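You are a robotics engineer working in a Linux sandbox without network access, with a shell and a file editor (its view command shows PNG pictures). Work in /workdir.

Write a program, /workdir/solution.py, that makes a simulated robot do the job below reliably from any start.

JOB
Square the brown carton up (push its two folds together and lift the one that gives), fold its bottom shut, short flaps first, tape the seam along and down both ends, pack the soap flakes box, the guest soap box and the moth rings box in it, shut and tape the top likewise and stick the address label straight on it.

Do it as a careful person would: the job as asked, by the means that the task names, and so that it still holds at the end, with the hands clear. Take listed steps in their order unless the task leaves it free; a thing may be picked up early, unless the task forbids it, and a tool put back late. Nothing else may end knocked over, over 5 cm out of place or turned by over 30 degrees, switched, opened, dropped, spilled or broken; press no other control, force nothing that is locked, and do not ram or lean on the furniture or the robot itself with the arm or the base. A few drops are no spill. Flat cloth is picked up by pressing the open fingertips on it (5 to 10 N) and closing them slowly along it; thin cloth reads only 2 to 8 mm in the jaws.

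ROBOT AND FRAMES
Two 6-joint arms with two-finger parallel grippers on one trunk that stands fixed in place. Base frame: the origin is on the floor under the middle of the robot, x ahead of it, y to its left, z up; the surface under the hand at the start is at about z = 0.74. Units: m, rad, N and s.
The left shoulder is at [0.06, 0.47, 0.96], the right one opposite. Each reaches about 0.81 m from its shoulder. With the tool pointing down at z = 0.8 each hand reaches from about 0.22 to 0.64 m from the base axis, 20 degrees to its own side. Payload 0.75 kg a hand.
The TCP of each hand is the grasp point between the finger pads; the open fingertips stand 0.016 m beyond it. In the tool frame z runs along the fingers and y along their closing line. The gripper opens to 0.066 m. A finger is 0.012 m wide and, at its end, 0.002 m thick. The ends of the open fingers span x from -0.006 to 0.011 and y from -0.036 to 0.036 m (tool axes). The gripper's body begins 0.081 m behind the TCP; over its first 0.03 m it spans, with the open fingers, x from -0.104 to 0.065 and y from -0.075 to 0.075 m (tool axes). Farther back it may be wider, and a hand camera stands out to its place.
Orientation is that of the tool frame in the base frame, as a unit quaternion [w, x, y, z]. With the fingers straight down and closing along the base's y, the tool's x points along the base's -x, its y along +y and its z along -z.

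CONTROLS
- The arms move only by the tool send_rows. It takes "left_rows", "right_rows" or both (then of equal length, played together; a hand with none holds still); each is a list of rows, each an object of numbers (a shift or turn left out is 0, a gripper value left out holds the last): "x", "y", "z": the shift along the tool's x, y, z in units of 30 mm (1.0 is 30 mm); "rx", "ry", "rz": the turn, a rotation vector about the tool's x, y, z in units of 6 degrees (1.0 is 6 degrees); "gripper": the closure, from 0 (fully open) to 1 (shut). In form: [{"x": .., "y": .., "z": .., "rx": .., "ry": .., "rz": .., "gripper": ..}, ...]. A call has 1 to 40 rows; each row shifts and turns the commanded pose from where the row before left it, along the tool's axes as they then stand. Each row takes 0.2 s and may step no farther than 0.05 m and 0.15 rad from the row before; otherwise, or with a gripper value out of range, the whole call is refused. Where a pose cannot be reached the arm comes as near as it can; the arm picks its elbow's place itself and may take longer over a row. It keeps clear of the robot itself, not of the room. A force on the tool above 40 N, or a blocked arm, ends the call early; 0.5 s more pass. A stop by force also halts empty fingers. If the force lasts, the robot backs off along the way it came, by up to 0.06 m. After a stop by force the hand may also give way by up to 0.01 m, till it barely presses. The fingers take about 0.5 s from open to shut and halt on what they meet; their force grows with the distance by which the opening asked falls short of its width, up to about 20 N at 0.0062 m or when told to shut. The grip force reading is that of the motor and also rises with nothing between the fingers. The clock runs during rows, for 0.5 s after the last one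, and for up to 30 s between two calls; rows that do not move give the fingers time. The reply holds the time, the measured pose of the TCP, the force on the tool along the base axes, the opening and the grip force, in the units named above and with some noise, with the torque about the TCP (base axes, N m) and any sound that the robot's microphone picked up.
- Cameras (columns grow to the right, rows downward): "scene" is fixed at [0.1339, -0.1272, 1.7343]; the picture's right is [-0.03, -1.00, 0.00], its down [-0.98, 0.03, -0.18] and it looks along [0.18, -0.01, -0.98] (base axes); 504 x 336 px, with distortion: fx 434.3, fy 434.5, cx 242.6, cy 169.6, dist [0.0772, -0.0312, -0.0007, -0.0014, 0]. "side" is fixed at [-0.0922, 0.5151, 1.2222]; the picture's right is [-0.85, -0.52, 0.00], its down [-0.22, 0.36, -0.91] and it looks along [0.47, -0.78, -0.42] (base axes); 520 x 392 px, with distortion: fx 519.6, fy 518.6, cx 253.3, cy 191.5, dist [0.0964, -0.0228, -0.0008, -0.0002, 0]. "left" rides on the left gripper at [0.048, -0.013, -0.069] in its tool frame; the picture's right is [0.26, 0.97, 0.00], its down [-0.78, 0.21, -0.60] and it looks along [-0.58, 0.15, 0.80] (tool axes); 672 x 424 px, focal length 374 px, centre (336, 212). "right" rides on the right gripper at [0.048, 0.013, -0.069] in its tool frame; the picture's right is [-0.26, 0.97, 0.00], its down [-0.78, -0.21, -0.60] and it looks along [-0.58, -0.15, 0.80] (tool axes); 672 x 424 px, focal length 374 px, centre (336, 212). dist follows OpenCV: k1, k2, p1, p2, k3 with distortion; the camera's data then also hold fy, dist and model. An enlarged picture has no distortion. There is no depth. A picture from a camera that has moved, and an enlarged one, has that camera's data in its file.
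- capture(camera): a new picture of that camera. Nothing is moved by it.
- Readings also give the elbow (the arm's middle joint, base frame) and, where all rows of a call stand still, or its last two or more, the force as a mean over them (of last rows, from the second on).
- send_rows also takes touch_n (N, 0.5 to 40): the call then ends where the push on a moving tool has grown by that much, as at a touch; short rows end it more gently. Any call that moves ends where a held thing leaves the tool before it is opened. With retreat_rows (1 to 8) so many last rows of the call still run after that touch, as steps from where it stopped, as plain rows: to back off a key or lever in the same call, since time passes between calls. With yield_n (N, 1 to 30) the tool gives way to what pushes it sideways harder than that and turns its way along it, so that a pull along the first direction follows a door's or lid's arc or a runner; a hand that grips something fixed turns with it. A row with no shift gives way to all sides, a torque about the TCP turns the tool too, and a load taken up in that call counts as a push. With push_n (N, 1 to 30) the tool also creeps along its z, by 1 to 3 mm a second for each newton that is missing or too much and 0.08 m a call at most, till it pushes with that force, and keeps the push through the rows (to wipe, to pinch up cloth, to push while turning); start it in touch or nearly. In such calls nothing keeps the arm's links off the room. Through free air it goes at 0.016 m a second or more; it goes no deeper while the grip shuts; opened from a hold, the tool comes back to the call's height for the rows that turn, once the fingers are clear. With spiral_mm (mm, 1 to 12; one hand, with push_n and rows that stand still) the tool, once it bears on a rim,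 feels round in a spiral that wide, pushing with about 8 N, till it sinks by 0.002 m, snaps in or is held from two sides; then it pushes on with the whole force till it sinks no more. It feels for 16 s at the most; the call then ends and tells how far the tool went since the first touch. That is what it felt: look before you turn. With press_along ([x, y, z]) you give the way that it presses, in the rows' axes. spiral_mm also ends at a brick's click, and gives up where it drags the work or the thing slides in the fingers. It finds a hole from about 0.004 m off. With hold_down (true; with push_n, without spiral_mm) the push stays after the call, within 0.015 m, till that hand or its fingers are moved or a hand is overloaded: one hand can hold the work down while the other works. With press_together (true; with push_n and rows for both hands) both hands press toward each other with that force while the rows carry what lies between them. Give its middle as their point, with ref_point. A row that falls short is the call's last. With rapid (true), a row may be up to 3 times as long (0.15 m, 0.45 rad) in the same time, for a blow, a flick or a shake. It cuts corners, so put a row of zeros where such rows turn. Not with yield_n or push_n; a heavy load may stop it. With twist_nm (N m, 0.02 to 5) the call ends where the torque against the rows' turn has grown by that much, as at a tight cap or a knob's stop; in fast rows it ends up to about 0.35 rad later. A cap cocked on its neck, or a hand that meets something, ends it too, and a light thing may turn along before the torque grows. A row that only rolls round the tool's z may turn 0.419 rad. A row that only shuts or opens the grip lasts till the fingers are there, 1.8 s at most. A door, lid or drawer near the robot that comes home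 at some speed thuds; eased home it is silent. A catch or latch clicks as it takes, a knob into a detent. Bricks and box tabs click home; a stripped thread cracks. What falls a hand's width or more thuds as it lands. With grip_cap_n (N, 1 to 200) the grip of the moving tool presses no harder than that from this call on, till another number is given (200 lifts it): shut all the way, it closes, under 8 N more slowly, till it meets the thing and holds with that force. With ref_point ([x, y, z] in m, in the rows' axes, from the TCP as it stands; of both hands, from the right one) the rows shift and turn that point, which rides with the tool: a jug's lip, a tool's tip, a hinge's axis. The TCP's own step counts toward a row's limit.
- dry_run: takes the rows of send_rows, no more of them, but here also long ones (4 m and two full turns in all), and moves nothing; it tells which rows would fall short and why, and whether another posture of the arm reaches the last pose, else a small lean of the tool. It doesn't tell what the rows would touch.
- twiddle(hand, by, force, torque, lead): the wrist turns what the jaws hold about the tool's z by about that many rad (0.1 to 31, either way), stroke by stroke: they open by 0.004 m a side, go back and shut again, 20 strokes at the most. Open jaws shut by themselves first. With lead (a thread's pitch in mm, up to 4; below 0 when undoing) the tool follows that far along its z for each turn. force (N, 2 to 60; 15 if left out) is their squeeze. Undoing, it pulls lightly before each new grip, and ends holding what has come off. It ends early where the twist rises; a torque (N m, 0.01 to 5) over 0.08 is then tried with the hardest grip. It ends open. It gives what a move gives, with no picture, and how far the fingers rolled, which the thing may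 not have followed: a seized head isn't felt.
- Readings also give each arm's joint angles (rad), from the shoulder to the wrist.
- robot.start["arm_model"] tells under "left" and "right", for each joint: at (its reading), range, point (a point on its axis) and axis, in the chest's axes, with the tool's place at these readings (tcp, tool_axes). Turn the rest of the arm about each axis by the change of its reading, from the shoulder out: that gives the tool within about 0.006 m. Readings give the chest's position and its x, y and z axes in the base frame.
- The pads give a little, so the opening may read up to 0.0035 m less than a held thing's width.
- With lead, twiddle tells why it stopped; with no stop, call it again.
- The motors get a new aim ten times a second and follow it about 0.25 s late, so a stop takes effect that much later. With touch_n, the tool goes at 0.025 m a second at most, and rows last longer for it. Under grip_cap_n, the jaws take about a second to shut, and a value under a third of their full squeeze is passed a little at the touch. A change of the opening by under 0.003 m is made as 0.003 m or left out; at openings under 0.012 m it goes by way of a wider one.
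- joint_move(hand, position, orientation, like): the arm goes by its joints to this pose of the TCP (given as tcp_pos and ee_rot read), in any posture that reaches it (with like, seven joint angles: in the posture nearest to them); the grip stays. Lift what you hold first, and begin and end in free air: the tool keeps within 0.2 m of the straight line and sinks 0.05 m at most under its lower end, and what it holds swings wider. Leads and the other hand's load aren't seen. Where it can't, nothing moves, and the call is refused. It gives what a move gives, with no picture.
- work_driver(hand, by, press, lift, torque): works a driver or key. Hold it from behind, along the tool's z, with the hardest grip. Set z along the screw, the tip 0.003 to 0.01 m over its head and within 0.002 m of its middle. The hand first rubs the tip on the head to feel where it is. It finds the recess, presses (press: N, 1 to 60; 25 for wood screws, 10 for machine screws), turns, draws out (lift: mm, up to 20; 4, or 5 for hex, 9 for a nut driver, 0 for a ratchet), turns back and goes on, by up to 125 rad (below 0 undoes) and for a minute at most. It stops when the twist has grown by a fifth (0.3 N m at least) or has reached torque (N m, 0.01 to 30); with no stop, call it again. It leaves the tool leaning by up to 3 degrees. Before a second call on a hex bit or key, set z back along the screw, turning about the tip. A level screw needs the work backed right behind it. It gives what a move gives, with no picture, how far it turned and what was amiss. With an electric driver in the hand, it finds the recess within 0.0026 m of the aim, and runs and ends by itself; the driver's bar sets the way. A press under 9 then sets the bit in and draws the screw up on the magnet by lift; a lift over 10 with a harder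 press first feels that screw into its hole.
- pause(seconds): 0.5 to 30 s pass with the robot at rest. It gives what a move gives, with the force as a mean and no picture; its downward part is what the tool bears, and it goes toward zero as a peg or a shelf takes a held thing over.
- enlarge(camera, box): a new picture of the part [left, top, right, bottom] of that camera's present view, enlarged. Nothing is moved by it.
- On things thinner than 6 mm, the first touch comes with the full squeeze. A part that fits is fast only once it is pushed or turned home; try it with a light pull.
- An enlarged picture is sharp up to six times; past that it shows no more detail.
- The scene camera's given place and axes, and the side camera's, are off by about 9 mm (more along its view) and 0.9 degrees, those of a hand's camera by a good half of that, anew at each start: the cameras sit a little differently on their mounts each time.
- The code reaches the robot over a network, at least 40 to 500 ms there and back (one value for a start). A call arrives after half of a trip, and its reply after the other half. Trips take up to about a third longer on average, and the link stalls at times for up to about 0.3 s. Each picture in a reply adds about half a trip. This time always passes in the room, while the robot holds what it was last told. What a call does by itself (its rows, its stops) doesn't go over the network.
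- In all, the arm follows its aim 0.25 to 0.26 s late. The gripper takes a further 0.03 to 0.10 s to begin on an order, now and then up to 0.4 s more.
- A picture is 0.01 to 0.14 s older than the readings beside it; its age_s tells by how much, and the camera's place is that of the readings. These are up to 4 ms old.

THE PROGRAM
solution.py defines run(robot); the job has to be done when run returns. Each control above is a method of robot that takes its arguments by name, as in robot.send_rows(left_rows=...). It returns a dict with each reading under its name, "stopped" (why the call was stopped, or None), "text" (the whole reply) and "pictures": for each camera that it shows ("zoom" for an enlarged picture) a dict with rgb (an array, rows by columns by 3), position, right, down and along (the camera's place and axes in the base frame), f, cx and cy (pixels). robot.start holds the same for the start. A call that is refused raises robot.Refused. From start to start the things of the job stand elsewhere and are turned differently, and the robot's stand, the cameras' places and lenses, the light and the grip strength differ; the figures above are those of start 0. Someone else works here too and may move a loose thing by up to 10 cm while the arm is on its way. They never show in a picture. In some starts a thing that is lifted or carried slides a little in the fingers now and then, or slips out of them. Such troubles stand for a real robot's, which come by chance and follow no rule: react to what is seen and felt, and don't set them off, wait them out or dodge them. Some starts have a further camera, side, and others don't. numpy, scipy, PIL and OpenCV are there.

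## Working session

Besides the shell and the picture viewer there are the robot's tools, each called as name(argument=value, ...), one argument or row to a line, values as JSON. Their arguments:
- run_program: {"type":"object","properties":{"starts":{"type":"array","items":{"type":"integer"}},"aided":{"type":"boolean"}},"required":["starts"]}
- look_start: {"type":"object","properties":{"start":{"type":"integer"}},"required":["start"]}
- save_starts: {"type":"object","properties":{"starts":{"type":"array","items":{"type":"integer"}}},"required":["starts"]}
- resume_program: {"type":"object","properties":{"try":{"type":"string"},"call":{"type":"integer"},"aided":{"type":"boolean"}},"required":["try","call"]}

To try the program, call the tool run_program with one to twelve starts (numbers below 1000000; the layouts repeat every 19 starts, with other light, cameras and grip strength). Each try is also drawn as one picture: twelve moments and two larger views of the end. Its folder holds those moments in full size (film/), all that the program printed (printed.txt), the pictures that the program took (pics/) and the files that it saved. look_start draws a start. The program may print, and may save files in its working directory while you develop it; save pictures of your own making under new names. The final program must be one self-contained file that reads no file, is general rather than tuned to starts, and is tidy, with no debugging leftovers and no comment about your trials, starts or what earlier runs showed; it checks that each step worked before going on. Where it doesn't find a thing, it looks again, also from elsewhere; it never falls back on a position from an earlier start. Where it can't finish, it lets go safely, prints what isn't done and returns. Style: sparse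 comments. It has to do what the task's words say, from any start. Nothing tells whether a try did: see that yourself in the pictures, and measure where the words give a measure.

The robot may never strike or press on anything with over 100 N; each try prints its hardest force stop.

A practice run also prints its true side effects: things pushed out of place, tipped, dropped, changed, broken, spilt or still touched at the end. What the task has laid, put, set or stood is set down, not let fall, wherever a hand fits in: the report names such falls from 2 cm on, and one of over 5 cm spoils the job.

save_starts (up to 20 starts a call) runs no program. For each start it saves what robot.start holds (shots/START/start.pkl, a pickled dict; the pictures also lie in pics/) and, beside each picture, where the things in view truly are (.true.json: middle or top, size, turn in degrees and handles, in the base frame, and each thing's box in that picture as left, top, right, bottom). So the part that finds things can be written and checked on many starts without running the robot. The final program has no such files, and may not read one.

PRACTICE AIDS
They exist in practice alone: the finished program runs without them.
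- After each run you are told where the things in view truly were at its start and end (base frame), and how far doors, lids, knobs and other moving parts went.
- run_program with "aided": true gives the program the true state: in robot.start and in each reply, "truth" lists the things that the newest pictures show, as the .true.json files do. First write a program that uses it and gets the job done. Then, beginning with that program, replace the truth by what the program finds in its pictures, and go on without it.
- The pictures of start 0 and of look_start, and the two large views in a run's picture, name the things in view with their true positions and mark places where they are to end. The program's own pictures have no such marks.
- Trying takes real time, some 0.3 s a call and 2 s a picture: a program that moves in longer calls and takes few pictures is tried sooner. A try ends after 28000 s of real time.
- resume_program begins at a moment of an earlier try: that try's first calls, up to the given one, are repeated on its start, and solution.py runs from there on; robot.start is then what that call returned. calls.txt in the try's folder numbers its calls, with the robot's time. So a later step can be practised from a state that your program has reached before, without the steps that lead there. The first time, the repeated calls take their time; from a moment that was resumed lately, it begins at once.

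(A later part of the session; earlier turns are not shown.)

```bash
cd /workdir && cat p/k_job.py p/m_run.py
```

```text
# ---------------------------------------------------------------- looking and moving on purpose

class Worker:
    """Keeps track of the things and carries out strokes."""

    def __init__(self, robot):
        self.arms = Arms(robot)
        self.room, self.eyes = Room(self.arms), Eyes(self.arms)
        self.things, self.held = {}, None

    def rest(self, *hands):
        """Takes hands high up beside their shoulders, out of the way."""
        self.update()
        for hand in hands:
            places = [vec(waist, -0.2, 1.35, 0, 1.9, waist) for waist in (-0.25, 0, 0.25)]
            self.room.travel(hand, max(places, key=lambda q: min(self.room.slack(hand, q[None], self.arms.tool_shape(hand)), 0.01)))

    def scan(self, hand, count):
        """Pictures of the table from well-spread postures."""
        random, goals, views = self.room.random, [], []
        while len(goals) < count:
            eye = random.uniform((0.15, -0.05, 1.0), (0.42, 0.4, 1.2)) * [1, -SIDE[hand], 1]
            target = vec(random.uniform(0.38, 0.6), 0.4 * eye[1] + random.uniform(-0.25, 0.1), 0.78)
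            for q in postures(hand, [looking(hand, eye, target, rot(Z, random.uniform(0, 360)) @ X)])[:1]:
                if abs(q[0, 3]) < 2 and q[0, 4] > 0.3 and q[0, 1] > -0.35 and self.room.slack(hand, q, hand_shape(hand, OPEN)) > 0.02:
                    goals.append(q[0])
        while goals:
            self.room.travel(hand, goals.pop(np.argmin(norm((goals - self.arms.aim[hand]) * LEVER))))
            self.arms.pause()
            views.append(self.eyes.take(hand))
        self.rest(hand)
        return views

    def calibrate(self):
        """Finds the errors of the joints and cameras; gives the calibrated views and the points seen in them."""
        arms, room, eyes = self.arms, self.room, self.eyes
        room.put('unseen', joined([block((0.17, -1, 0.7), (1, 1, 0.84)), block((0.5, -0.6, 0.7), (1, 0.3, 1.02))]), 0.03)
        if 'side' in eyes.fixed:
            place = eyes.stated('side')[0]
            room.put('side camera', joined([solid(place, (0.05, 0.05, 0.04)), solid(place - 0.3 * Z, (0.025, 0.025, 0.3))]))
        self.rest(*HANDS)
        views = [view for name in eyes.fixed for view in eyes.quarters(name)]
        for count in (11, 6, 6):
            views += self.scan('right', count) + self.scan('left', count)
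            fix, points, support = calibrate(views)
            if min(support['left'], support['right'], 8 * support['scene']) >= 500:
                break
        arms.pause()
        views += [eyes.take(hand) for hand in HANDS]
        eyes.fix = fix
        eyes.white = {name: table_tint([view for view in views if view.name == name]) for name in fix}
        for hand in HANDS:
            arms.aim[hand] = arms.aim[hand] + fix[hand][6:] - arms.offset[hand]
            arms.offset[hand] = fix[hand][6:]
        for view in views:
            view.eye, view.axes = camera_pose(view.name, view.given, fix[view.name])
            view.white = eyes.white[view.name]
        return [view for view in views if view.name != 'side'], points

    def update(self):
        for name, thing in self.things.items():
            self.room.put(name, thing.bulk(), 0.025 if name == 'carton' else 0.015)
        if self.held:
            self.room.put(self.held.name, NOTHING)

    def cover(self, thing):
        return joined(other.solids() for name, other in self.things.items()
                      if name != thing.name and not (self.held and name == self.held.name))

    def views_of(self, thing, border):
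        """New pictures from all cameras that have a thing in sight."""
        self.arms.pause()
        points = corners(grown(thing.solids(), border)).reshape(-1, 3)
        views = [self.eyes.around('scene', points)]
        for hand in HANDS:
            eye, axes = camera_pose(hand, self.arms.read_joints(hand), self.eyes.fix[hand])
            local = (points - eye) @ axes
            if ((np.abs(local[:, :2]) < local[:, 2:] * [0.85, 0.53]).all(1) & (local[:, 2] < 0.55)).mean() > 0.2:
                views.append(self.eyes.take(hand))
        return [view for view in views if view]

    def look(self, thing):
        """Fits a thing to new pictures, if need be to wider ones. Gives the pictures."""
        for border in (0.018, 0.13):
            views = self.views_of(thing, border)
            fit = locate(thing, views, self.cover(thing))
            if fit.share > 0.45:
                thing.become(fit.thing)
                self.update()
                return views
        raise Trouble(f'the {thing.name} is not to be seen')

    def check(self, thing):
        before = thing.but()
        self.look(thing)
        if thing.distance(before) > 0.025:
            raise Trouble(f'the {thing.name} has moved')

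    def free_hands(self):
        return [hand for hand in HANDS if not len(self.arms.load[hand])]

    def watch(self, thing):
        self.update()
        for hand in self.free_hands():
            stroke = Stroke(watch, hand, thing)
            if rate(self.room, stroke) > 0:
                self.ready(stroke)

    def still_near(self, thing):
        """Looks for a thing about its last place, from afar and then from close by."""
        for close in (False, True):
            if close:
                self.watch(thing)
            fit = locate(thing, self.views_of(thing, 0.1), self.cover(thing))
            if fit.share > 0.7:
                thing.become(fit.thing)
                return True

    def seek(self, thing, variants):
        """Looks for a thing all over the table, from more and more places."""
        views, cover = [], self.cover(thing)
        for spots in ((), (0.42, -0.5), (0.1, -0.2)):
            for y in spots:
                self.watch(thing.but(x=0.38, y=y))
                self.arms.pause()
                views += map(self.eyes.take, self.free_hands())
            self.rest(*HANDS)
            self.arms.pause()
            views += self.eyes.quarters('scene')
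            guess, share, _ = find(variants, views, 45, cover)
            if share > 0.35:
                self.watch(guess)
                fit = best_fit([guess, *guess.variants()], self.views_of(guess, 0.03), cover)
                if fit.share > 0.55:
                    return thing.become(fit.thing)
        raise Trouble(f'the {thing.name} is lost')

    def back_off(self):
        """Lets go of all but the tape gun, and draws the hands back along their fingers and upward."""
        arms = self.arms
        arms.relax()
        if self.held and not self.grips('right', GUN_HANDLE):
            self.held, arms.load['right'] = None, NOTHING
        self.update()
        for hand in reversed(HANDS):
            if arms.unsure[hand]:
                arms.swing(hand, arms.joints(hand))
            if hand in self.free_hands() and arms.opening(hand) > arms.width[hand] + 0.002:
                arms.grip(hand, min(arms.opening(hand) + 0.012, OPEN), grip_cap_n=200)
            pose, ways = arms.goal(hand), itertools.product((0.035, 0.018, 0), (0.06, 0.03))
            for back, up in ways if self.room.slack(hand, arms.aim[hand][None], arms.tool_shape(hand)) < 0.02 else ():
                track = [moved(pose, -back * pose[1][:, 2] + rise * Z) for rise in (0.003, up)]
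                q = nearest_posture(hand, track, arms.aim[hand])
                if q is not None and joint_room(q - arms.offset[hand]) > -0.02:
                    self.move({hand: track}, 0.008)
                    break

    def grips(self, hand, width):
        return abs(self.arms.opening(hand) + 0.001 - width) < 0.007

    def ready(self, *strokes, busy=()):
        """Brings hands to the starts of their strokes, and an idle hand out of their way."""
        arms, room = self.arms, self.room
        self.update()
        for stroke in strokes:
            if rate(room, stroke) < -0.006:
                raise Trouble(f'no room for the {stroke.hand} hand to work')
        waiting = [hand for hand in HANDS if hand not in busy]
        for stroke in strokes:
            hand, other = stroke.hand, OTHER[stroke.hand]
            waiting.remove(hand)
            path = stroke.path if len(strokes) == 1 else stroke.path[:1]
            if other in waiting and gaps(arm_shape(hand, thinned(path), stroke.tool()), arms.shape(other)).min() < 0.045:
                self.rest(other)
            if not len(arms.load[hand]) and arms.width[hand] != stroke.make.width:
                arms.grip(hand, stroke.make.width, grip_cap_n=200)
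            room.travel(hand, stroke.path[0])

    def perform(self, *strokes, **steps):
        """Carries out the named phases, each in steps of the given length."""
        for phase, step in steps.items():
            self.do(phase, *strokes, step=step)

    def do(self, phase, *strokes, step=0.02, turn=0.12):
        self.move({stroke.hand: stroke[phase] for stroke in strokes}, step, turn)

    def move(self, tracks, step=0.02, turn=0.12):
        if not self.arms.move(tracks, step, turn):
            raise Trouble('a hand was stopped')


def run(robot):
    job = Job(robot)
    steps = job.steps()
    for done, (what, step, *arguments) in enumerate(steps):
        try:
            job.attempt(step, *arguments)
        except Exception as error:
            print(f'Could not {what}: {error}.\nNot done: ' + '; '.join(name for name, *_ in steps[done:]))
            return job.give_up()
    print('The carton is packed, taped and labelled.')
```

```bash
cd /workdir && cat p/l_steps.py
```

```text
# ---------------------------------------------------------------- the job

class Job(Worker):
    carton = property(lambda self: self.things['carton'])
    gun = property(lambda self: self.things['tape gun'])

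    def __init__(self, robot):
        super().__init__(robot)
        self.noted, self.bare, self.gun_place, self.turned = {}, [], None, None

    def attempt(self, step, *arguments):
        """Does a step. After trouble the hands back off, all is looked at anew, and the step goes on from how things are."""
        for tries in range(5):
            try:
                if tries:
                    self.recover()
                return step(*arguments)
            except (Trouble, self.arms.robot.Refused) as trouble:
                print(f'{trouble}; trying again' if tries < 4 else trouble)
        raise Trouble('it failed five times')

    def recover(self):
        self.back_off()
        if not self.things:
            return
        self.rest(*HANDS)
        c = self.carton
        for thing in self.things.values():
            if thing is c and self.turned:
                self.seek(c, [*c.variants(), self.turned])
            elif not (thing is self.gun and self.held or self.still_near(thing)):
                self.seek(thing, thing.variants())
        self.turned = None
        self.inspect()
        self.arrange()

    def inspect(self):
        """Finds how the carton's walls and flaps stand, from above and from both sides."""
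        c = self.carton
        self.rest(*HANDS)
        views, cover = self.look(c), self.cover(c)
        self.watch(c)
        views += self.look(c)
        c.become((best_fit(c.variants(), views, cover) if c.lying else fit_flaps(c, views, cover)).thing)

    def give_up(self):
        for action in (self.back_off, lambda: self.held and self.lay_gun(), lambda: self.rest(*HANDS)):
            try:
                action()
            except (Trouble, self.arms.robot.Refused) as trouble:
                print(trouble)

    def prepare(self):
        self.things, leaflet, (self.room.near_edge, self.room.left_edge) = survey(*self.calibrate())
        del self.room.things['unseen']
        self.room.put('leaflet', leaflet)

    def has_moved(self, thing):
        return thing.name not in self.noted or thing.distance(self.noted[thing.name]) > 0.015

    def label(self):
        feeder = self.things['label feeder']
        return Label(x=feeder.x, y=feeder.y, z=feeder.z, yaw=feeder.yaw)

    def arrange(self):
        """Plans the carton's places among the gun and the feeder, and stands the boxes aside, the easiest first."""
        room, neighbours = self.room, [self.gun_place or self.gun, self.things['label feeder']]
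        if any(map(self.has_moved, neighbours)):
            self.update()
            room.put('tape gun', neighbours[0].bulk(), 0.015)
            for name in BOXES:
                room.put(name, NOTHING)
            self.plan = plan_places(room, self.carton, self.label())
            self.noted = {thing.name: thing.but() for thing in neighbours}
        pack = self.plan['top'].thing
        boxes = [box for name, box in self.things.items() if name in BOXES and not self.carton.holds(box)]
        while any(map(self.has_moved, boxes)):
            self.update()
            box = max(filter(self.has_moved, boxes), key=lambda box: rate(room, Stroke(park_box, 'left', box, box)))
            later = [Stroke(pack_box, 'left', other, pack) for other in boxes if not self.has_moved(other)]
            rate_all(room, later)
            busy = joined([swept(later), *(swept(self.plan[name].needs) for name in self.plan if name not in ('label', 'top tape'))])
            spot = parking(room, box, pack, busy).thing
            self.handle(Stroke(park_box, 'left', box, spot), spot)
            self.check(box)
            self.noted[box.name] = box.but()

    def handle(self, stroke, target):
        arms, box = self.arms, stroke.things[0]
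        self.ready(stroke)
        self.check(box)
        self.do('near', stroke)
        self.check(box)
        self.do('around', stroke, step=0.01)
        arms.grip('left', 0, grip_cap_n=12)
        for phase, step in dict(lift=0.025, go=0.025, over=0.02, above=0.015, down=0.004).items():
            if not self.grips('left', box.size[0]):
                raise Trouble(f'the {box.name} is not in the hand')
            if not arms.move({'left': stroke[phase]}, step, 0.12) and self.grips('left', box.size[0]):
                here, (lifted,), (gripped,) = arms.goal('left'), stroke['lift'], stroke['around']
                self.move({'left': [raised(here, lifted[0][2] - here[0][2]), lifted, raised(gripped, 0.015)]}, 0.015)
                self.do('around', stroke, step=0.004)
                raise Trouble(f'the {box.name} met something on its way')
        arms.grip('left', box.size[0] + 0.008)
        self.perform(stroke, out=0.01, away=0.025)
        box.become(target)

    def bring(self, name, needs):
        """Moves the carton to its planned place, unless it has room enough where it is."""
        c, room, place = self.carton, self.room, self.plan[name]
        for enough in (0.009, 0.006, 0.003, 0, -0.004):
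            self.update()
            if rate_all(room, needs(c)) >= min(enough, place.slack - 0.004):
                return
            target = c.but(x=place.thing.x, y=place.thing.y, yaw=place.thing.yaw)
            if c.lying and c.wall > 75:
                return
            if c.lying:
                way = needs_to_shift(room, slide, HANDS, c, target)
                direct = rate_all(room, way) if c.wall < 6 else -1
                if direct < 0.002:
                    wish = target.but(y=(c.y + target.y) / 2 if c.wall < 6 else target.y, yaw=c.yaw)
                    detour = best_place(room, wish, lambda via: needs_to_shift(room, slide, HANDS, via.but(wall=2), target.but(wall=2))
                                        + needs_to_shift(room, tow, ['right' if c.y < 0 else 'left'], c, via), 0)
                    way = detour.needs[-1:] if detour.slack > direct + 0.003 else way
            else:
                ways = [(0, (carry, HANDS))] + [(0.006, (drag, [hand])) for hand in HANDS if min(c.near, c.far) > 25]
                way = best_of(room, ways, lambda way: needs_to_shift(room, *way, c, target)).needs
            self.shift([need for need in way if isinstance(need, Stroke)])
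        raise Trouble('the carton does not come to its place')

    def shift(self, strokes):
        """Carries out strokes that take the carton somewhere."""
        c, steps = self.carton, dict(near=0.022, down=0.004, press=0.004, clamp=0.005, lift=0.008, go=0.016, lower=0.004, free=0.008)
        target = [thing for thing in strokes[0].things if isinstance(thing, Carton)][-1]
        self.ready(*strokes)
        self.check(c)
        self.turned = target if (target.lying, target.legs) != (c.lying, c.legs) else None
        for phase in list(strokes[0].phases())[1:]:
            self.do(phase, *strokes, step=steps.get(phase, 0.02), turn=0.105)
            if phase == 'clamp' and strokes[0].make is carry:
                self.tighten(strokes)
        c.become(target)
        self.look(c)
        self.turned = None

    def tighten(self, strokes):
        for squeeze in (-0.0055, -0.007, -0.0085):
            if (self.arms.force('left') - self.arms.force('right'))[1] > 2 * 23:
                break
            for stroke in strokes:
                stroke.variant = dict(stroke.variant, squeeze=squeeze)
            self.do('clamp', *strokes)

    def square(self):
        """Opens the flat carton and holds it square until a short flap is folded in."""
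        arms, c = self.arms, self.carton
        if c.wall > 75 and c.left > 25:
            return
        via, end = self.plan['stand'].thing, self.plan['bottom'].thing
        self.bring('square', lambda c: needs_to_square(self.room, c) + needs_to_carry(c.but(wall=85, left=45), via, end, 90))
        left, right = both = Stroke(stop_fold, 'left', c), Stroke(lift_fold, 'right', c)
        self.ready(*both)
        self.check(c)
        self.perform(*both, near=0.02, down=0.004, squeeze=0.005)
        for one, other in zip(left['open'], right['open']):
            arms.correct('left', Z)
            arms.correct('right', c.ex)
            self.move({'left': [one], 'right': [other]}, 0.008)
        arms.relax()
        ease = 0
        for i in range(0, len(left['upright']), 2):
            self.move({'left': left['upright'][i:i + 2], 'right': [raised(pose, ease) for pose in right['upright'][i:i + 2]]}, 0.012)
            ease += 0.0005 * max(arms.force('right')[2] - 16, 0)
        c.wall = 90
        self.do('away', left, step=0.015)
        self.check(c)
        stroke = Stroke(brace, 'left', c)
        self.ready(stroke, busy=['right'])
        self.perform(stroke, near=0.02, fold=0.009, away=0.02)
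        self.perform(right, lift=0.008, away=0.02)
        c.become(c, wall=84, left=44)
        self.look(c)
        if c.wall < 75:
            raise Trouble('the carton does not stay square')

    def stand(self):
        if self.carton.lying:
            self.shift(clamping(self.carton, self.plan['stand'].thing, self.plan['bottom'].thing, 90))

    def shut(self, place):
        """Folds the short flaps, keeps them down, and folds the long ones over them."""
        c, self.bare = self.carton, ['right', 'left']
        if min(c.near, c.far) > 30 and min(c.left, c.right) > 70:
            return
        self.bring(place, lambda c: needs_to_shut(self.room, c))
        span = self.fold_shorts()
        self.fold_near_flap()
        hold = Stroke(hold_long, 'left', c)
        self.ready(hold, busy=['right'])
        self.check(c)
        self.perform(hold, near=0.012, fold=0.008)
        c.near = 90
        self.do('away', span, step=0.012)
        push = Stroke(push_long, 'right', c)
        self.ready(push, busy=['left'])
        self.check(c)
        self.perform(push, near=0.02, fold=0.008)
        self.do('away', hold, push, step=0.012)
        c.become(c, near=50, far=45, left=87, right=87)
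        self.inspect()
        if min(c.near, c.far) < 30 or min(c.left, c.right) < 70:
            raise Trouble('the flaps stand open')

    def fold_shorts(self):
        c = self.carton
        left, right = both = Stroke(hold_short, 'left', c), Stroke(span_shorts, 'right', c)
        self.ready(*both)
        self.check(c)
        self.do('near', *both)
        if c.left > 30:
            self.perform(left, half=0.008, fold=0.008)
            c.become(c, wall=88, left=90)
            self.check(c)
            both = [right]
        self.perform(*both, half=0.008, fold=0.008)
        c.become(c, wall=90, left=90, right=90)
        if c.legs:
            self.check(c)
        self.do('span', right, step=0.005, turn=0.05)
        self.do('away', left, step=0.012)
        return right

    def fold_near_flap(self):
        arms, c = self.arms, self.carton
        pinch = Stroke(pinch_long, 'left', c)
        self.ready(pinch, busy=['right'])
        self.check(c)
        self.perform(pinch, near=0.02, around=0.015)
        arms.grip('left', 0)
        self.do('fold', pinch, step=0.008, turn=0.14)
        if arms.opening('left') > 0.012:
            raise Trouble('the long flap jams on a short one')
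        self.do('back', pinch, step=0.01, turn=0.14)
        arms.grip('left', 0.03)
        self.do('away', pinch)
        c.near = 36

    def tape(self, place):
        """Lays two strips that overlap in the middle of the seam, and each again if it is not seen afterwards."""
        c = self.carton
        if self.gun_place and not self.held:
            self.return_gun()
        while self.bare:
            if self.held:
                self.steady_gun()
                if self.held.z > 0.032 or rate_all(self.room, needs_to_tape(self.room, c)) < -0.004:
                    self.lay_gun()
            if not self.held:
                self.bring(place, lambda c: needs_to_tape(self.room, c))
                self.take_gun()
                self.steady_gun()
            self.tape_right() if self.bare[0] == 'right' else self.tape_left()
            del self.bare[0]
        self.return_gun()
        self.watch(c)
        self.bare = bare_ends(c, self.look(c))
        if self.bare:
            raise Trouble(f'tape is missing on the {" and ".join(self.bare)}')

    def take_gun(self):
        arms, gun = self.arms, self.gun
        stroke = Stroke(take_gun, 'right', gun)
        self.ready(stroke)
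        self.check(gun)
        self.do('near', stroke)
        self.check(gun)
        self.gun_place = self.gun_place or gun.but()
        self.do('around', stroke, step=0.012)
        arms.grip('right', 0)
        self.held = HeldGun(z=0.012)
        arms.load['right'] = self.held.load()
        self.do('lift', stroke, step=0.025)
        self.do('hang', stroke, turn=0.08)

    def measure_gun(self):
        """Finds how the gun sits in the hand, which the scene camera sees while it leans."""
        arms, held = self.arms, self.held
        if not self.grips('right', GUN_HANDLE):
            raise Trouble('the tape gun is not in the hand')
        self.ready(Stroke(show_gun, 'right', self.carton, held))
        arms.pause()
        arms.load['right'], held.tool = NOTHING, arms.pose('right')
        views = self.views_of(held, 0.07)
        guesses = [held.but(x=0, z=z, swing=swing, give=-3) for z in sweep(0.006, 0.048, 0.014) for swing in sweep(-30, 30, 5)]
        fit = max((refine(guess, views, held.doubts) for guess in guesses), key=lambda fit: fit.share)
        held.become(fit.thing if fit.share > 0.3 else held, give=0)
        arms.load['right'] = held.load()
        if fit.share <= 0.3:
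            raise Trouble('the tape gun is not to be seen in the hand')

    def steady_gun(self):
        self.measure_gun()
        if abs(self.held.swing) > 12:
            stroke = Stroke(align_gun, 'right', self.gun, self.held)
            self.ready(stroke)
            self.do('tilt', stroke, turn=0.08)
            self.held.swing = 0
            self.measure_gun()

    def lay_gun(self):
        arms = self.arms
        self.steady_gun()
        self.gun.become(self.gun_place, flipped=False)
        stroke = Stroke(lay_gun, 'right', self.gun, self.held.swing, self.held.z - 0.014)
        self.ready(stroke)
        self.perform(stroke, near=0.02, touch=0.004, lay=0.022)
        arms.grip('right', OPEN)
        arms.load['right'], self.held = NOTHING, None
        self.do('away', stroke)
        self.look(self.gun)

    def return_gun(self):
        for _ in range(3):
            if self.held:
                self.lay_gun()
            if self.gun.distance(self.gun_place) < 0.03 and not self.gun.flipped and abs(wrap(self.gun.yaw - self.gun_place.yaw)) < 18:
                self.gun_place = None
                return
            self.take_gun()
        raise Trouble('the tape gun does not come back to its place')

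    def tape_right(self):
        arms, c = self.arms, self.carton
        hold, roll = Stroke(hold_end, 'left', c), Stroke(tape_right, 'right', c, self.held)
        self.ready(hold)
        self.check(c)
        self.perform(hold, near=0.02, press=0.008)
        c.become(c.flaps(90, 89))
        self.check(c)
        self.ready(roll, busy=['left'])
        self.perform(roll, near=0.02, press=0.004, top=0.009, edge=0.008)
        arms.heard, opening = '', arms.opening('right')
        for i, pose in enumerate(roll['land']):
            stuck = 'rip' in arms.heard
            self.move({'right': [pose]}, 0.004)
            if stuck or arms.opening('right') > opening + 0.0006:
                break
        self.move({'right': [roll['wall'][-1 - i]]}, 0.006)
        self.do('away', roll, step=0.015)
        self.do('away', hold, step=0.015)
        c.become(best_fit([c, c.flaps(88, 50)], self.look(c), self.cover(c)).thing)
        if min(c.near, c.far) < 75:
            raise Trouble('the tape does not hold the flaps')

    def tape_left(self):
        c = self.carton
        hold, roll = Stroke(hold_edge, 'left', c), Stroke(tape_left, 'right', c, self.held)
        self.ready(hold)
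        self.check(c)
        self.perform(hold, near=0.02, press=0.005)
        self.ready(roll, busy=['left'])
        self.perform(roll, near=0.015, press=0.004, wall=0.006, edge=0.006, top=0.009, away=0.015)
        self.do('away', hold, step=0.012)
        self.look(c)

    def turn_over(self):
        via, end = self.plan['turn over'].thing, self.plan['top'].thing
        if not self.carton.legs:
            self.bring('turn over', lambda c: needs_to_carry(c, via, end, 180))
            self.shift(clamping(self.carton, via, end, 180))

    def spread(self):
        """Bends the top flaps outward, so that the hand fits in between them."""
        c = self.carton
        self.bring('top', lambda c: needs_to_pack(self.room, c))
        for make, rests in ((spread_short, dict(left=-26, right=-26)), (spread_long, dict(near=-22, far=-22))):
            if max(getattr(c, side) for side in rests) > -14:
                both = [Stroke(make, hand, c) for hand in HANDS]
                self.ready(*both)
                self.check(c)
                self.perform(*both, near=0.02, enter=0.012, bend=0.008, away=0.018)
                c.become(c, **rests)
                self.look(c)
        if max(getattr(c, side) for side in SIDES) > -14:
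            raise Trouble('the top flaps do not stay open')

    def pack(self, name):
        box, c = self.things[name], self.carton
        if not c.holds(box):
            self.check(c)
            self.handle(Stroke(pack_box, 'left', box, c), packed(box, c))
            self.rest('left')
            self.check(box)
        del self.things[name], self.room.things[name]

    def stick_label(self):
        """Lays the label on, sets it right while it still lies loose, and presses it down."""
        arms, c = self.arms, self.carton
        self.look(self.things['label feeder'])
        label = self.label()
        self.bring('label', lambda c: needs_to_label(self.room, c, label))
        aim = c.but()
        take = Stroke(take_label, 'left', label, aim)
        self.ready(take)
        self.check(c)
        self.check(label)
        self.do('near', take)
        self.check(label)
        self.do('around', take, step=0.008)
        arms.grip('left', 0)
        self.perform(take, peel=0.008, go=0.02)
        self.look(c)
        aim.become(c)
        spot, seen = label_spot(c), label_spot(c)
        for last in (False, False, True):
            self.move({'left': take['go'][-1:]})
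            self.do('lay', take, step=0.008)
            self.look(seen)
            if last or seen.distance(spot) < 0.01 and abs(seen.yaw - spot.yaw) < 2.5:
                break
            aim.yaw += spot.yaw - seen.yaw
            aim.x, aim.y = (spot.at() + rot(Z, spot.yaw - seen.yaw) @ (aim.at() - seen.at()))[:2]
            seen.become(spot)
        press = Stroke(press_label, 'right', c, seen)
        self.ready(press, busy=['left'])
        for i in range(4):
            self.perform(press, **{f'above {i}': 0.015, f'press {i}': 0.004})
            if i == 0:
                arms.grip('left', 0.007)
                self.perform(take, out=0.005, away=0.02)
            self.do(f'lift {i}', press, step=0.008)
        self.do('away', press)

    def check_label(self):
        c = self.carton
        self.watch(c)
        self.look(c)
        seen = label_spot(c)
        self.look(seen)
        if abs(seen.yaw - label_spot(c).yaw) > 6 or not all(c.holds(Thing(x=x, y=y)) for x, y, _ in corners(seen.solids())[0]):
            print('the label is not straight on the carton')

    def steps(self):
        return [('find the things', self.prepare), ('stand the boxes aside', self.arrange),
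                ('square the carton up', self.square), ('stand it on its head', self.stand),
                ('fold the bottom shut', self.shut, 'bottom'), ('tape the bottom', self.tape, 'bottom tape'),
                ('turn the carton over', self.turn_over), ('spread the top flaps', self.spread),
                *((f'pack the {name}', self.pack, name) for name in BOXES),
                ('fold the top shut', self.shut, 'top'), ('tape the top', self.tape, 'top tape'),
                ('stick the label on', self.stick_label), ('check the label', self.check_label),
                ('take the hands away', self.rest, *HANDS)]
```

```bash
cd /workdir && cat p/e_things.py p/f_fitting.py
```

```text
# ---------------------------------------------------------------- models of the things

# A colour is a hue relative to the table's, the range of its strength, and the range of its brightness.
CARD = (0.19, 0.24, (0.75, 2.5), (-2.2, 0.4))
RED = (0.94, 0.0, (0.55, 1.3), (-2.2, 0.2))
ORANGE = (0.38, 0.65, (0.7, 1.4), (-2, 0.2))
WHITE = (-0.02, -0.06, (0, 1.5), (0.16, 1))
DARK = (-0.08, -0.12, (0, 2), (-3, -0.8))
BOXES = {'soap flakes box': ((0.05, 0.085, 0.06), (-0.37, -0.52, (0.6, 1.7), (-2, 0.3))),
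         'guest soap box': ((0.045, 0.075, 0.04), (0.36, -0.22, (0.6, 1.7), (-2, 0.4))),
         'moth rings box': ((0.048, 0.048, 0.062), (-0.45, 0.29, (0.55, 1.7), (-2, 0.3)))}
LENGTH, WIDTH, HEIGHT, FLAP, BOARD = 0.21, 0.15, 0.096, 0.0755, 0.003
SIDES = {'near': -Y, 'right': X, 'far': Y, 'left': -X}
PLACE = dict(x=0.008, y=0.008, yaw=4)


class Thing:
    """A model that can be fitted to pictures: a shape(), a colour for each of its solids, a place and a turn.

    z is the level of what it stands on, height that of its origin above it; doubts are the values that a look may change.
    """
    x = y = yaw = height = 0.0
    z, doubts = TABLE, PLACE

    def __init__(self, **values):
        vars(self).update(values)

    def but(self, **values):
        return type(self)(**{**vars(self), **values})

    def become(self, other, **values):
        vars(self).update(vars(other), **values)

    @property
    def axes(self):
        return np.array([self.ex, self.ey, Z]).T

    @property
    def ex(self):
        return vec(cos(self.yaw), sin(self.yaw), 0)

    @property
    def ey(self):
        return vec(-sin(self.yaw), cos(self.yaw), 0)

    def at(self, x=0.0, y=0.0, z=0.0):
        return vec(self.x, self.y, self.z + self.height) + self.axes @ vec(x, y, z)

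    def solids(self):
        return placed(self.shape(), self.at(), self.axes)

    def bulk(self):
        return self.solids()

    def screen(self):
        """Parts that are not fitted but hide others."""
        return NOTHING

    def middle(self):
        return self.solids()[:, 0].mean(0)

    def distance(self, other):
        return norm(corners(self.solids()) - corners(other.solids())).mean()

    def variants(self):
        """How the thing may lie when it has to be looked for anew."""
        return [self]

    def towards(self, other, share):
        return self.but(**{key: getattr(self, key) + share * (getattr(other, key) - getattr(self, key))
                           for key in ('x', 'y', 'yaw')})


class Box(Thing):
    """Its x runs across the faces by which it is gripped."""

    def shape(self):
        return solid(self.size[2] / 2 * Z, vec(*self.size) / 2)

    def variants(self):
        sizes = dict.fromkeys((*sorted(np.delete(self.size, up)), self.size[up]) for up in (2, 1, 0))
        return [self.but(size=size, yaw=self.yaw + turn, height=0.0) for size in sizes for turn in (0, 90)]


class Label(Thing):
    name, colours, height = 'address label', [WHITE], 0.075

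    def shape(self):
        return solid(0 * Z, (0.0382, 0.0575, 0.0002))


class Feeder(Label):
    """With the label on it, which juts out along -y."""
    name, colours = 'label feeder', [WHITE, DARK]

    def shape(self):
        return joined([super().shape(), block((-0.059, -0.0236, -0.0005), (0.059, 0.0828, -0.075))])


def disc(centre, radius, half, n):
    return joined(solid(centre, (radius, radius * math.tan(math.pi / 2 / n), half), rot(Z, 180 * k / n)) for k in range(n))


GUN_HANDLE = 0.023


class Gun(Thing):
    """Its origin is the middle of the handle; x points ahead, and the roller lies toward -y unless it is flipped over."""
    name, colours, flipped = 'tape gun', [RED] + [ORANGE] * 6 + [RED] * 4, False
    HANDLE, ROLL, ROLLER = solid(0 * Z, (0.0643, 0.0096, 0.0143)), vec(0.1238, 0.0275, 0), vec(0.229, -0.035, 0)
    SHAPE = joined([HANDLE, disc(ROLL, 0.052, 0.024, 6), disc(ROLL, 0.0355, 0.025, 4)])
    BULK = joined([HANDLE, disc(ROLL, 0.052, 0.029, 4), solid(vec(0.187, -0.021, 0), (0.057, 0.014, 0.029), rot(Z, -18))])

    @property
    def height(self):
        return 0.023 if self.flipped else 0.029

    def shape(self):
        return placed(self.SHAPE, 0 * Z, rot(X, 180 * self.flipped))

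    def bulk(self):
        return placed(self.BULK, self.at(), self.axes @ rot(X, 180 * self.flipped))

    def screen(self):
        return placed(block((0.028, -0.031, 0.026), (0.16, 0.025, 0.028)), self.at(), self.axes) if self.flipped else NOTHING

    def variants(self):
        return [self.but(yaw=yaw, flipped=flipped) for flipped in (False, True) for yaw in range(-150, 181, 30)]


class HeldGun(Gun):
    """The gun hanging from the right hand: x, y, z are in the tool's frame; it swings about y and gives about x."""
    z = swing = give = 0.0
    tool, doubts = (0 * Z, np.eye(3)), dict(x=0.002, z=0.005, swing=4, give=2)

    def in_hand(self):
        return vec(self.x, self.y, self.z), rot(Y, -self.swing) @ rot(X, -self.give) @ rot(Y, -90)

    def load(self):
        return placed(self.BULK, *self.in_hand())

    def solids(self):
        return placed(placed(self.shape(), *self.in_hand()), *self.tool)


@functools.lru_cache(64)
def carton_shape(lying, wall, legs, *flaps):
    slant = vec(cos(wall), sin(wall), 0)
    first = vec(-LENGTH / 2, BOARD, 0) if lying else -LENGTH / 2 * X - WIDTH / 2 * slant
    folds = [first, first + LENGTH * X, first + LENGTH * X + WIDTH * slant, first + WIDTH * slant, first]
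    upper = HEIGHT / 2 if lying else 0
    parts = []
    for side, flap, a, b in zip(SIDES, flaps, folds, folds[1:]):
        along, long = unit(b - a), side in ('near', 'far')
        out, half = cross(along, Z), norm(b - a) / 2
        middle = (a + b) / 2 + out * BOARD / 2 + (upper - HEIGHT / 2) * Z
        parts.append(solid(middle, (half + BOARD * long, BOARD / 2, HEIGHT / 2), np.column_stack([along, out, Z])))
        for up, angle in ((Z, flap), (-Z, legs)):
            way = up * cos(angle) - out * sin(angle)
            hinge = middle + up * (HEIGHT / 2 - (0 if long else 0.0035))
            parts.append(solid(hinge + way * FLAP / 2, (half - 0.001, BOARD / 2, FLAP / 2),
                               np.column_stack([along, cross(way, along), way])))
    return placed(joined(parts), 0 * Z, rot(X, 90 * lying))


class Carton(Thing):
    """x points to the right. Lying, the origin is on the table under the lowest wall; standing, amid the upper opening.

    The named flaps are those of the end being worked on, from 0 (straight on) to 90 (folded); legs are the other four.
    """
    name, colours = 'carton', [CARD] * 12
    lying, wall, legs = True, 2.0, 0.0
    near = right = far = left = 0.0

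    @property
    def height(self):
        return 0 if self.lying else 0.098 if self.legs else 0.172

    @property
    def doubts(self):
        if self.lying:
            return PLACE if self.wall < 6 else dict(PLACE, wall=5, left=8) if self.wall > 70 else dict(PLACE, wall=5)
        return dict(PLACE, wall=3, **dict.fromkeys(SIDES, 8))

    def variants(self):
        return [self.but(wall=wall, left=44 * (wall == 84)) for wall in (2, 12, 25, 38, 50, 65, 84)] if self.lying else [self]

    def shape(self):
        return carton_shape(self.lying, self.wall, self.legs, self.near, self.right, self.far, self.left)

    def screen(self):
        return solid(self.at(z=-0.065), (0.104, 0.074, 0.03), self.axes) if self.legs else NOTHING

    def flaps(self, shorts, longs):
        return self.but(left=shorts, right=shorts, near=longs, far=longs)

    def holds(self, thing):
        return not self.lying and (np.abs((thing.at() - self.at()) @ self.axes)[:2] < (LENGTH / 2, WIDTH / 2)).all()

    def out(self, side):
        return self.axes @ SIDES[side]

    def on_flap(self, side, angle, reach, off=0.0):
        """A point of a flap's outer face at a fold angle, reach from the crease and off above the face."""
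        half, drop = ((WIDTH + BOARD) / 2, 0) if side in ('near', 'far') else ((LENGTH + BOARD) / 2, 0.0035)
        off += 0.0017
        return (self.at(z=reach * cos(angle) + off * sin(angle) - drop)
                + self.out(side) * (half - reach * sin(angle) + off * cos(angle)))


# ---------------------------------------------------------------- fitting models to pictures

EDGE_LINES = np.array([(np.insert(signs, k, 0), np.eye(3)[k]) for k in range(3) for signs in itertools.product((-1, 1), repeat=2)])


class Edges:
    """Points on the edges of a model that a view should show, with the solid seen on either side of them."""

    def __init__(self, thing, view, spacing=0.01, cover=NOTHING):
        solids = thing.solids()
        eye = np.einsum('kij,kj->ki', solids[:, 1:4], view.eye - solids[:, 0])
        facing = (EDGE_LINES[:, 0] * eye[:, None] > solids[:, None, 4]).any(2)
        count = np.round(2 * solids[:, 4] @ EDGE_LINES[:, 1].T / spacing + 0.1).astype(int) * facing
        part, line = np.divmod(np.repeat(np.arange(count.size), count.ravel()), 12)
        along = np.concatenate([(np.arange(n) + 0.5) / n * 2 - 1 for n in count.ravel()])
        self.part, self.local = part, EDGE_LINES[line, 0] + EDGE_LINES[line, 1] * along[:, None]
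        self.points = self.on(solids)
        across = cross(unit(self.points - view.eye), solids[part, 1 + line // 4])
        self.across, pixels = unit(across + 1e-9), view.project(self.points)
        self.keep(view.inside(pixels, 6) & (norm(across) > 0.3))
        self.keep(~view.covered[tuple(view.project(self.points).astype(int).T[::-1])])
        self.keep(cast(view.eye, self.points, joined([solids, cover, thing.screen()]))[2] > -0.0015)
        (one, normal_one, past_one), (two, normal_two, past_two) = (
            cast(view.eye, self.points + side * self.across, solids) for side in (-0.0007, 0.0007))
        self.sides, self.outer = np.column_stack([one, two]), (one < 0) != (two < 0)
        unlike = np.array([[a != b for a in thing.colours] for b in thing.colours])[one, two]
        crease = (np.abs((normal_one * normal_two).sum(1)) < 0.8) | (np.abs(past_one - past_two) > 0.02)
        self.outer |= unlike & (one >= 0)
        self.keep(self.outer | crease & (one >= 0))

    def keep(self, which):
        vars(self).update({key: value[which] for key, value in vars(self).items()})

    def on(self, solids):
        own = solids[self.part]
        return own[:, 0] + np.einsum('ni,nij->nj', self.local * own[:, 4], own[:, 1:4])

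    def evidence(self, thing, view, offsets):
        """How much the picture looks like each edge, at even offsets across it."""
        step = offsets[1] - offsets[0]
        pixel = np.median(norm(self.points - view.eye)) / view.f
        k = max(1, round(pixel / step))
        wide = offsets[0] + step * np.arange(-2 * k, len(offsets) + 2 * k)
        points = self.points[:, None] + wide[:, None] * self.across[:, None]
        tint = view.read(view.tints, points)
        slope = norm((tint[:, 3 * k:-k] - tint[:, k:-3 * k]) * [1.5, 1.5, 1])
        shares = {colour: view.read(view.share(colour), points) / 2 + 0.5 for colour in set(thing.colours)}
        shares, n = np.array([shares[colour] for colour in thing.colours]), np.arange(len(points))
        fits = 1.0
        for (own, other), part in zip((self.sides.T, self.sides.T[::-1]), (slice(0, -4 * k), slice(4 * k, None))):
            fits = fits * np.where(own[:, None] >= 0, shares[own, n], 1 - shares[other, n])[:, part]
        near_best = cv2.dilate(slope, np.ones((1, 4 * k + 1)))
        return (slope / (near_best + 1e-6)) ** 4 * slope / (slope + 0.08) * (0.1 + fits) * np.where(self.outer, 1, 0.6)[:, None]


def search(thing, views, reach, turn, cover=NOTHING):
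    """The place and turn within some range at which the model's colours fit best, and how well, from -1 to 1."""
    random, radius = np.random.default_rng(0), np.ptp(corners(thing.solids())[..., :2], axis=(0, 1)).max() / 2
    blur = min(max(reach / 3, 0.006), 0.025, 0.6 * radius)
    centre = thing.middle()
    shifts, turns = sweep(-reach, reach, blur / 2), sweep(-turn, turn, math.degrees(blur / radius) / 1.5)
    shifts = np.array(list(itertools.product(shifts, shifts, [0])))
    score, total = np.zeros((len(turns), len(shifts))), 1e-9
    for view in views:
        edges = Edges(thing, view, 0.006, cover)
        edges.keep(edges.outer)
        if len(edges.points) < 5:
            continue
        which = random.integers(len(edges.points), size=240)
        points = edges.points[which] + random.uniform(-1.5 * blur, 1.5 * blur, (240, 1)) * edges.across[which]
        hit = cast(view.eye, points, thing.solids())[0]
        colour_of, sign = np.where(hit < 0, edges.sides[which].max(1), hit), np.where(hit < 0, -1., 1.)
        weight = len(edges.points) / 240
        total += len(edges.points)
        for colour in set(thing.colours):
            own = np.array([colour == other for other in thing.colours])[colour_of]
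            for i, angle in enumerate(turns if own.any() else ()):
                spots = centre + (points[own] - centre) @ rot(Z, angle).T + shifts[:, None]
                score[i] += weight * view.read(view.share(colour), spots) @ sign[own]
    score = score / total - 0.01 * norm(shifts) / reach - 0.01 * np.abs(turns)[:, None] / turn
    i, j = np.unravel_index(score.argmax(), score.shape)
    x, y, _ = centre + shifts[j] + rot(Z, turns[i]) @ (thing.at() - centre)
    thing = thing.but(x=x, y=y, yaw=thing.yaw + turns[i])
    if blur > 0.008:
        return search(thing, views, blur * 0.9, math.degrees(blur / radius), cover)
    return thing, score[i, j]


Fit = collections.namedtuple('Fit', 'thing share score')


def refine(thing, views, spread, cover=NOTHING):
    """Fits the values named in spread to the pictures' edges; tells the share of the outline found, and a score of all edges."""
    keys, first = list(spread), vec(*(getattr(thing, key) for key in spread))
    overhead = 0.002 + 0.01 * max(thing.middle()[2] - 0.85, 0)
    doubt = vec(*spread.values(), *(0.001 if view.name in HANDS else overhead for view in views for _ in 'uv'))
    change = np.zeros(len(doubt))
    for reach, blurs in ((0.012, (0.005, 0.003)), (0.006, (0.002, 0.0012)), (0.004, (0.001, 0.0007))):
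        offsets, rows, evidence, outer = np.linspace(-reach, reach, 25), [], [], []
        nudged = [thing.but(**{key: getattr(thing, key) + 0.01 * spread[key]}).solids() for key in keys]
        for i, view in enumerate(views):
            edges = Edges(thing, view, cover=cover)
            if len(edges.points) > 3:
                J = np.zeros((len(edges.points), len(doubt)))
                J[:, :len(keys)] = np.transpose([((edges.on(solids) - edges.points) * edges.across).sum(1) / 0.01 for solids in nudged])
                own = slice(len(keys) + 2 * i, len(keys) + 2 * i + 2)
                J[:, own] = edges.across @ view.axes[:, :2] * doubt[own]
                edges.points = edges.points + edges.across * (J[:, own] @ change[own])[:, None]
                rows.append(J)
                evidence.append(edges.evidence(thing, view, offsets))
                outer.append(edges.outer)
        if not rows:
            return Fit(thing, 0.0, 0.0)
        J, evidence, outer, step = np.concatenate(rows), np.concatenate(evidence), np.concatenate(outer), 0 * change
        for blur in np.repeat(blurs, 5):
            likely = evidence * np.exp(-0.5 * ((offsets - (J @ step)[:, None]) / blur) ** 2)
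            mass = likely.sum(1) + 1e-9
            weighted = J.T * (mass / (mass + 0.4)) / (3 * blur) ** 2
            step = np.linalg.solve(weighted @ J + np.eye(len(doubt)), weighted @ (likely @ offsets / mass) - change)
        change += step
        thing = thing.but(**dict(zip(keys, first + (change * doubt)[:len(keys)])))
    found = (evidence * (np.abs(offsets - (J @ step)[:, None]) < 0.002)).max(1) > 0.25
    return Fit(thing, found[outer].sum() / (outer.sum() + 5), found.sum() - 0.5 * len(found))


def best_fit(guesses, views, cover=NOTHING):
    return max((refine(guess, views, guess.doubts, cover) for guess in guesses), key=lambda fit: fit.score)


def locate(thing, views, cover):
    """Fits a thing near where it is thought to be and, unless that fits well, within a hand's length of there."""
    fits = []
    for reach, turn in ((0.018, 8), (0.13, 45)):
        fits.append(best_fit([search(thing, views, reach, turn, cover)[0]], views, cover))
        if fits[-1].share > 0.8:
            break
    return max(fits, key=lambda fit: fit.score)


def fit_flaps(carton, views, cover):
    """Tries each flap of a standing carton at all its likely angles."""
    for side in ('near', 'far', 'left', 'right') * 2:
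        beneath = side in HANDS and max(carton.near, carton.far) > 30
        angles = (-25, 0, 88) if beneath else (getattr(carton, side), -25, 0, 25, 50, 88)
        fit = best_fit([carton.but(**{side: angle}) for angle in angles], views, cover)
        carton = fit.thing
    return fit


def bare_ends(c, views):
    """The halves of the seam on which, or below whose end, no tape is seen."""
    bare = []
    for end, sign in SIDE.items():
        lane = [(x, 0.002, Z) for x in sweep(0, 0.096, 0.008)] + [(0.1085, -z, sign * c.ex) for z in sweep(0.008, 0.036, 0.007)]
        points = np.array([[c.at(sign * x, y, z) for y in (-0.012, 0.012, -0.045, 0.045)] for x, z, _ in lane])
        normals, taped = np.array([normal for *_, normal in lane]), False
        for view in views:
            tint = view.read(cv2.blur(view.tints, (3, 3)), points)[..., :2] @ unit(vec(*ORANGE[:2]))
            clear = view.read(np.float32(~view.covered), points).min(1) > 0.9
            facing = (unit(view.eye - points[:, 0]) * normals).sum(1) > 0.3
            taped = taped | clear & facing & (tint[:, :2].min(1) - tint[:, 2:].mean(1) > 0.16)
        if not taped.all():
            bare.insert(0, end)
    return bare
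```

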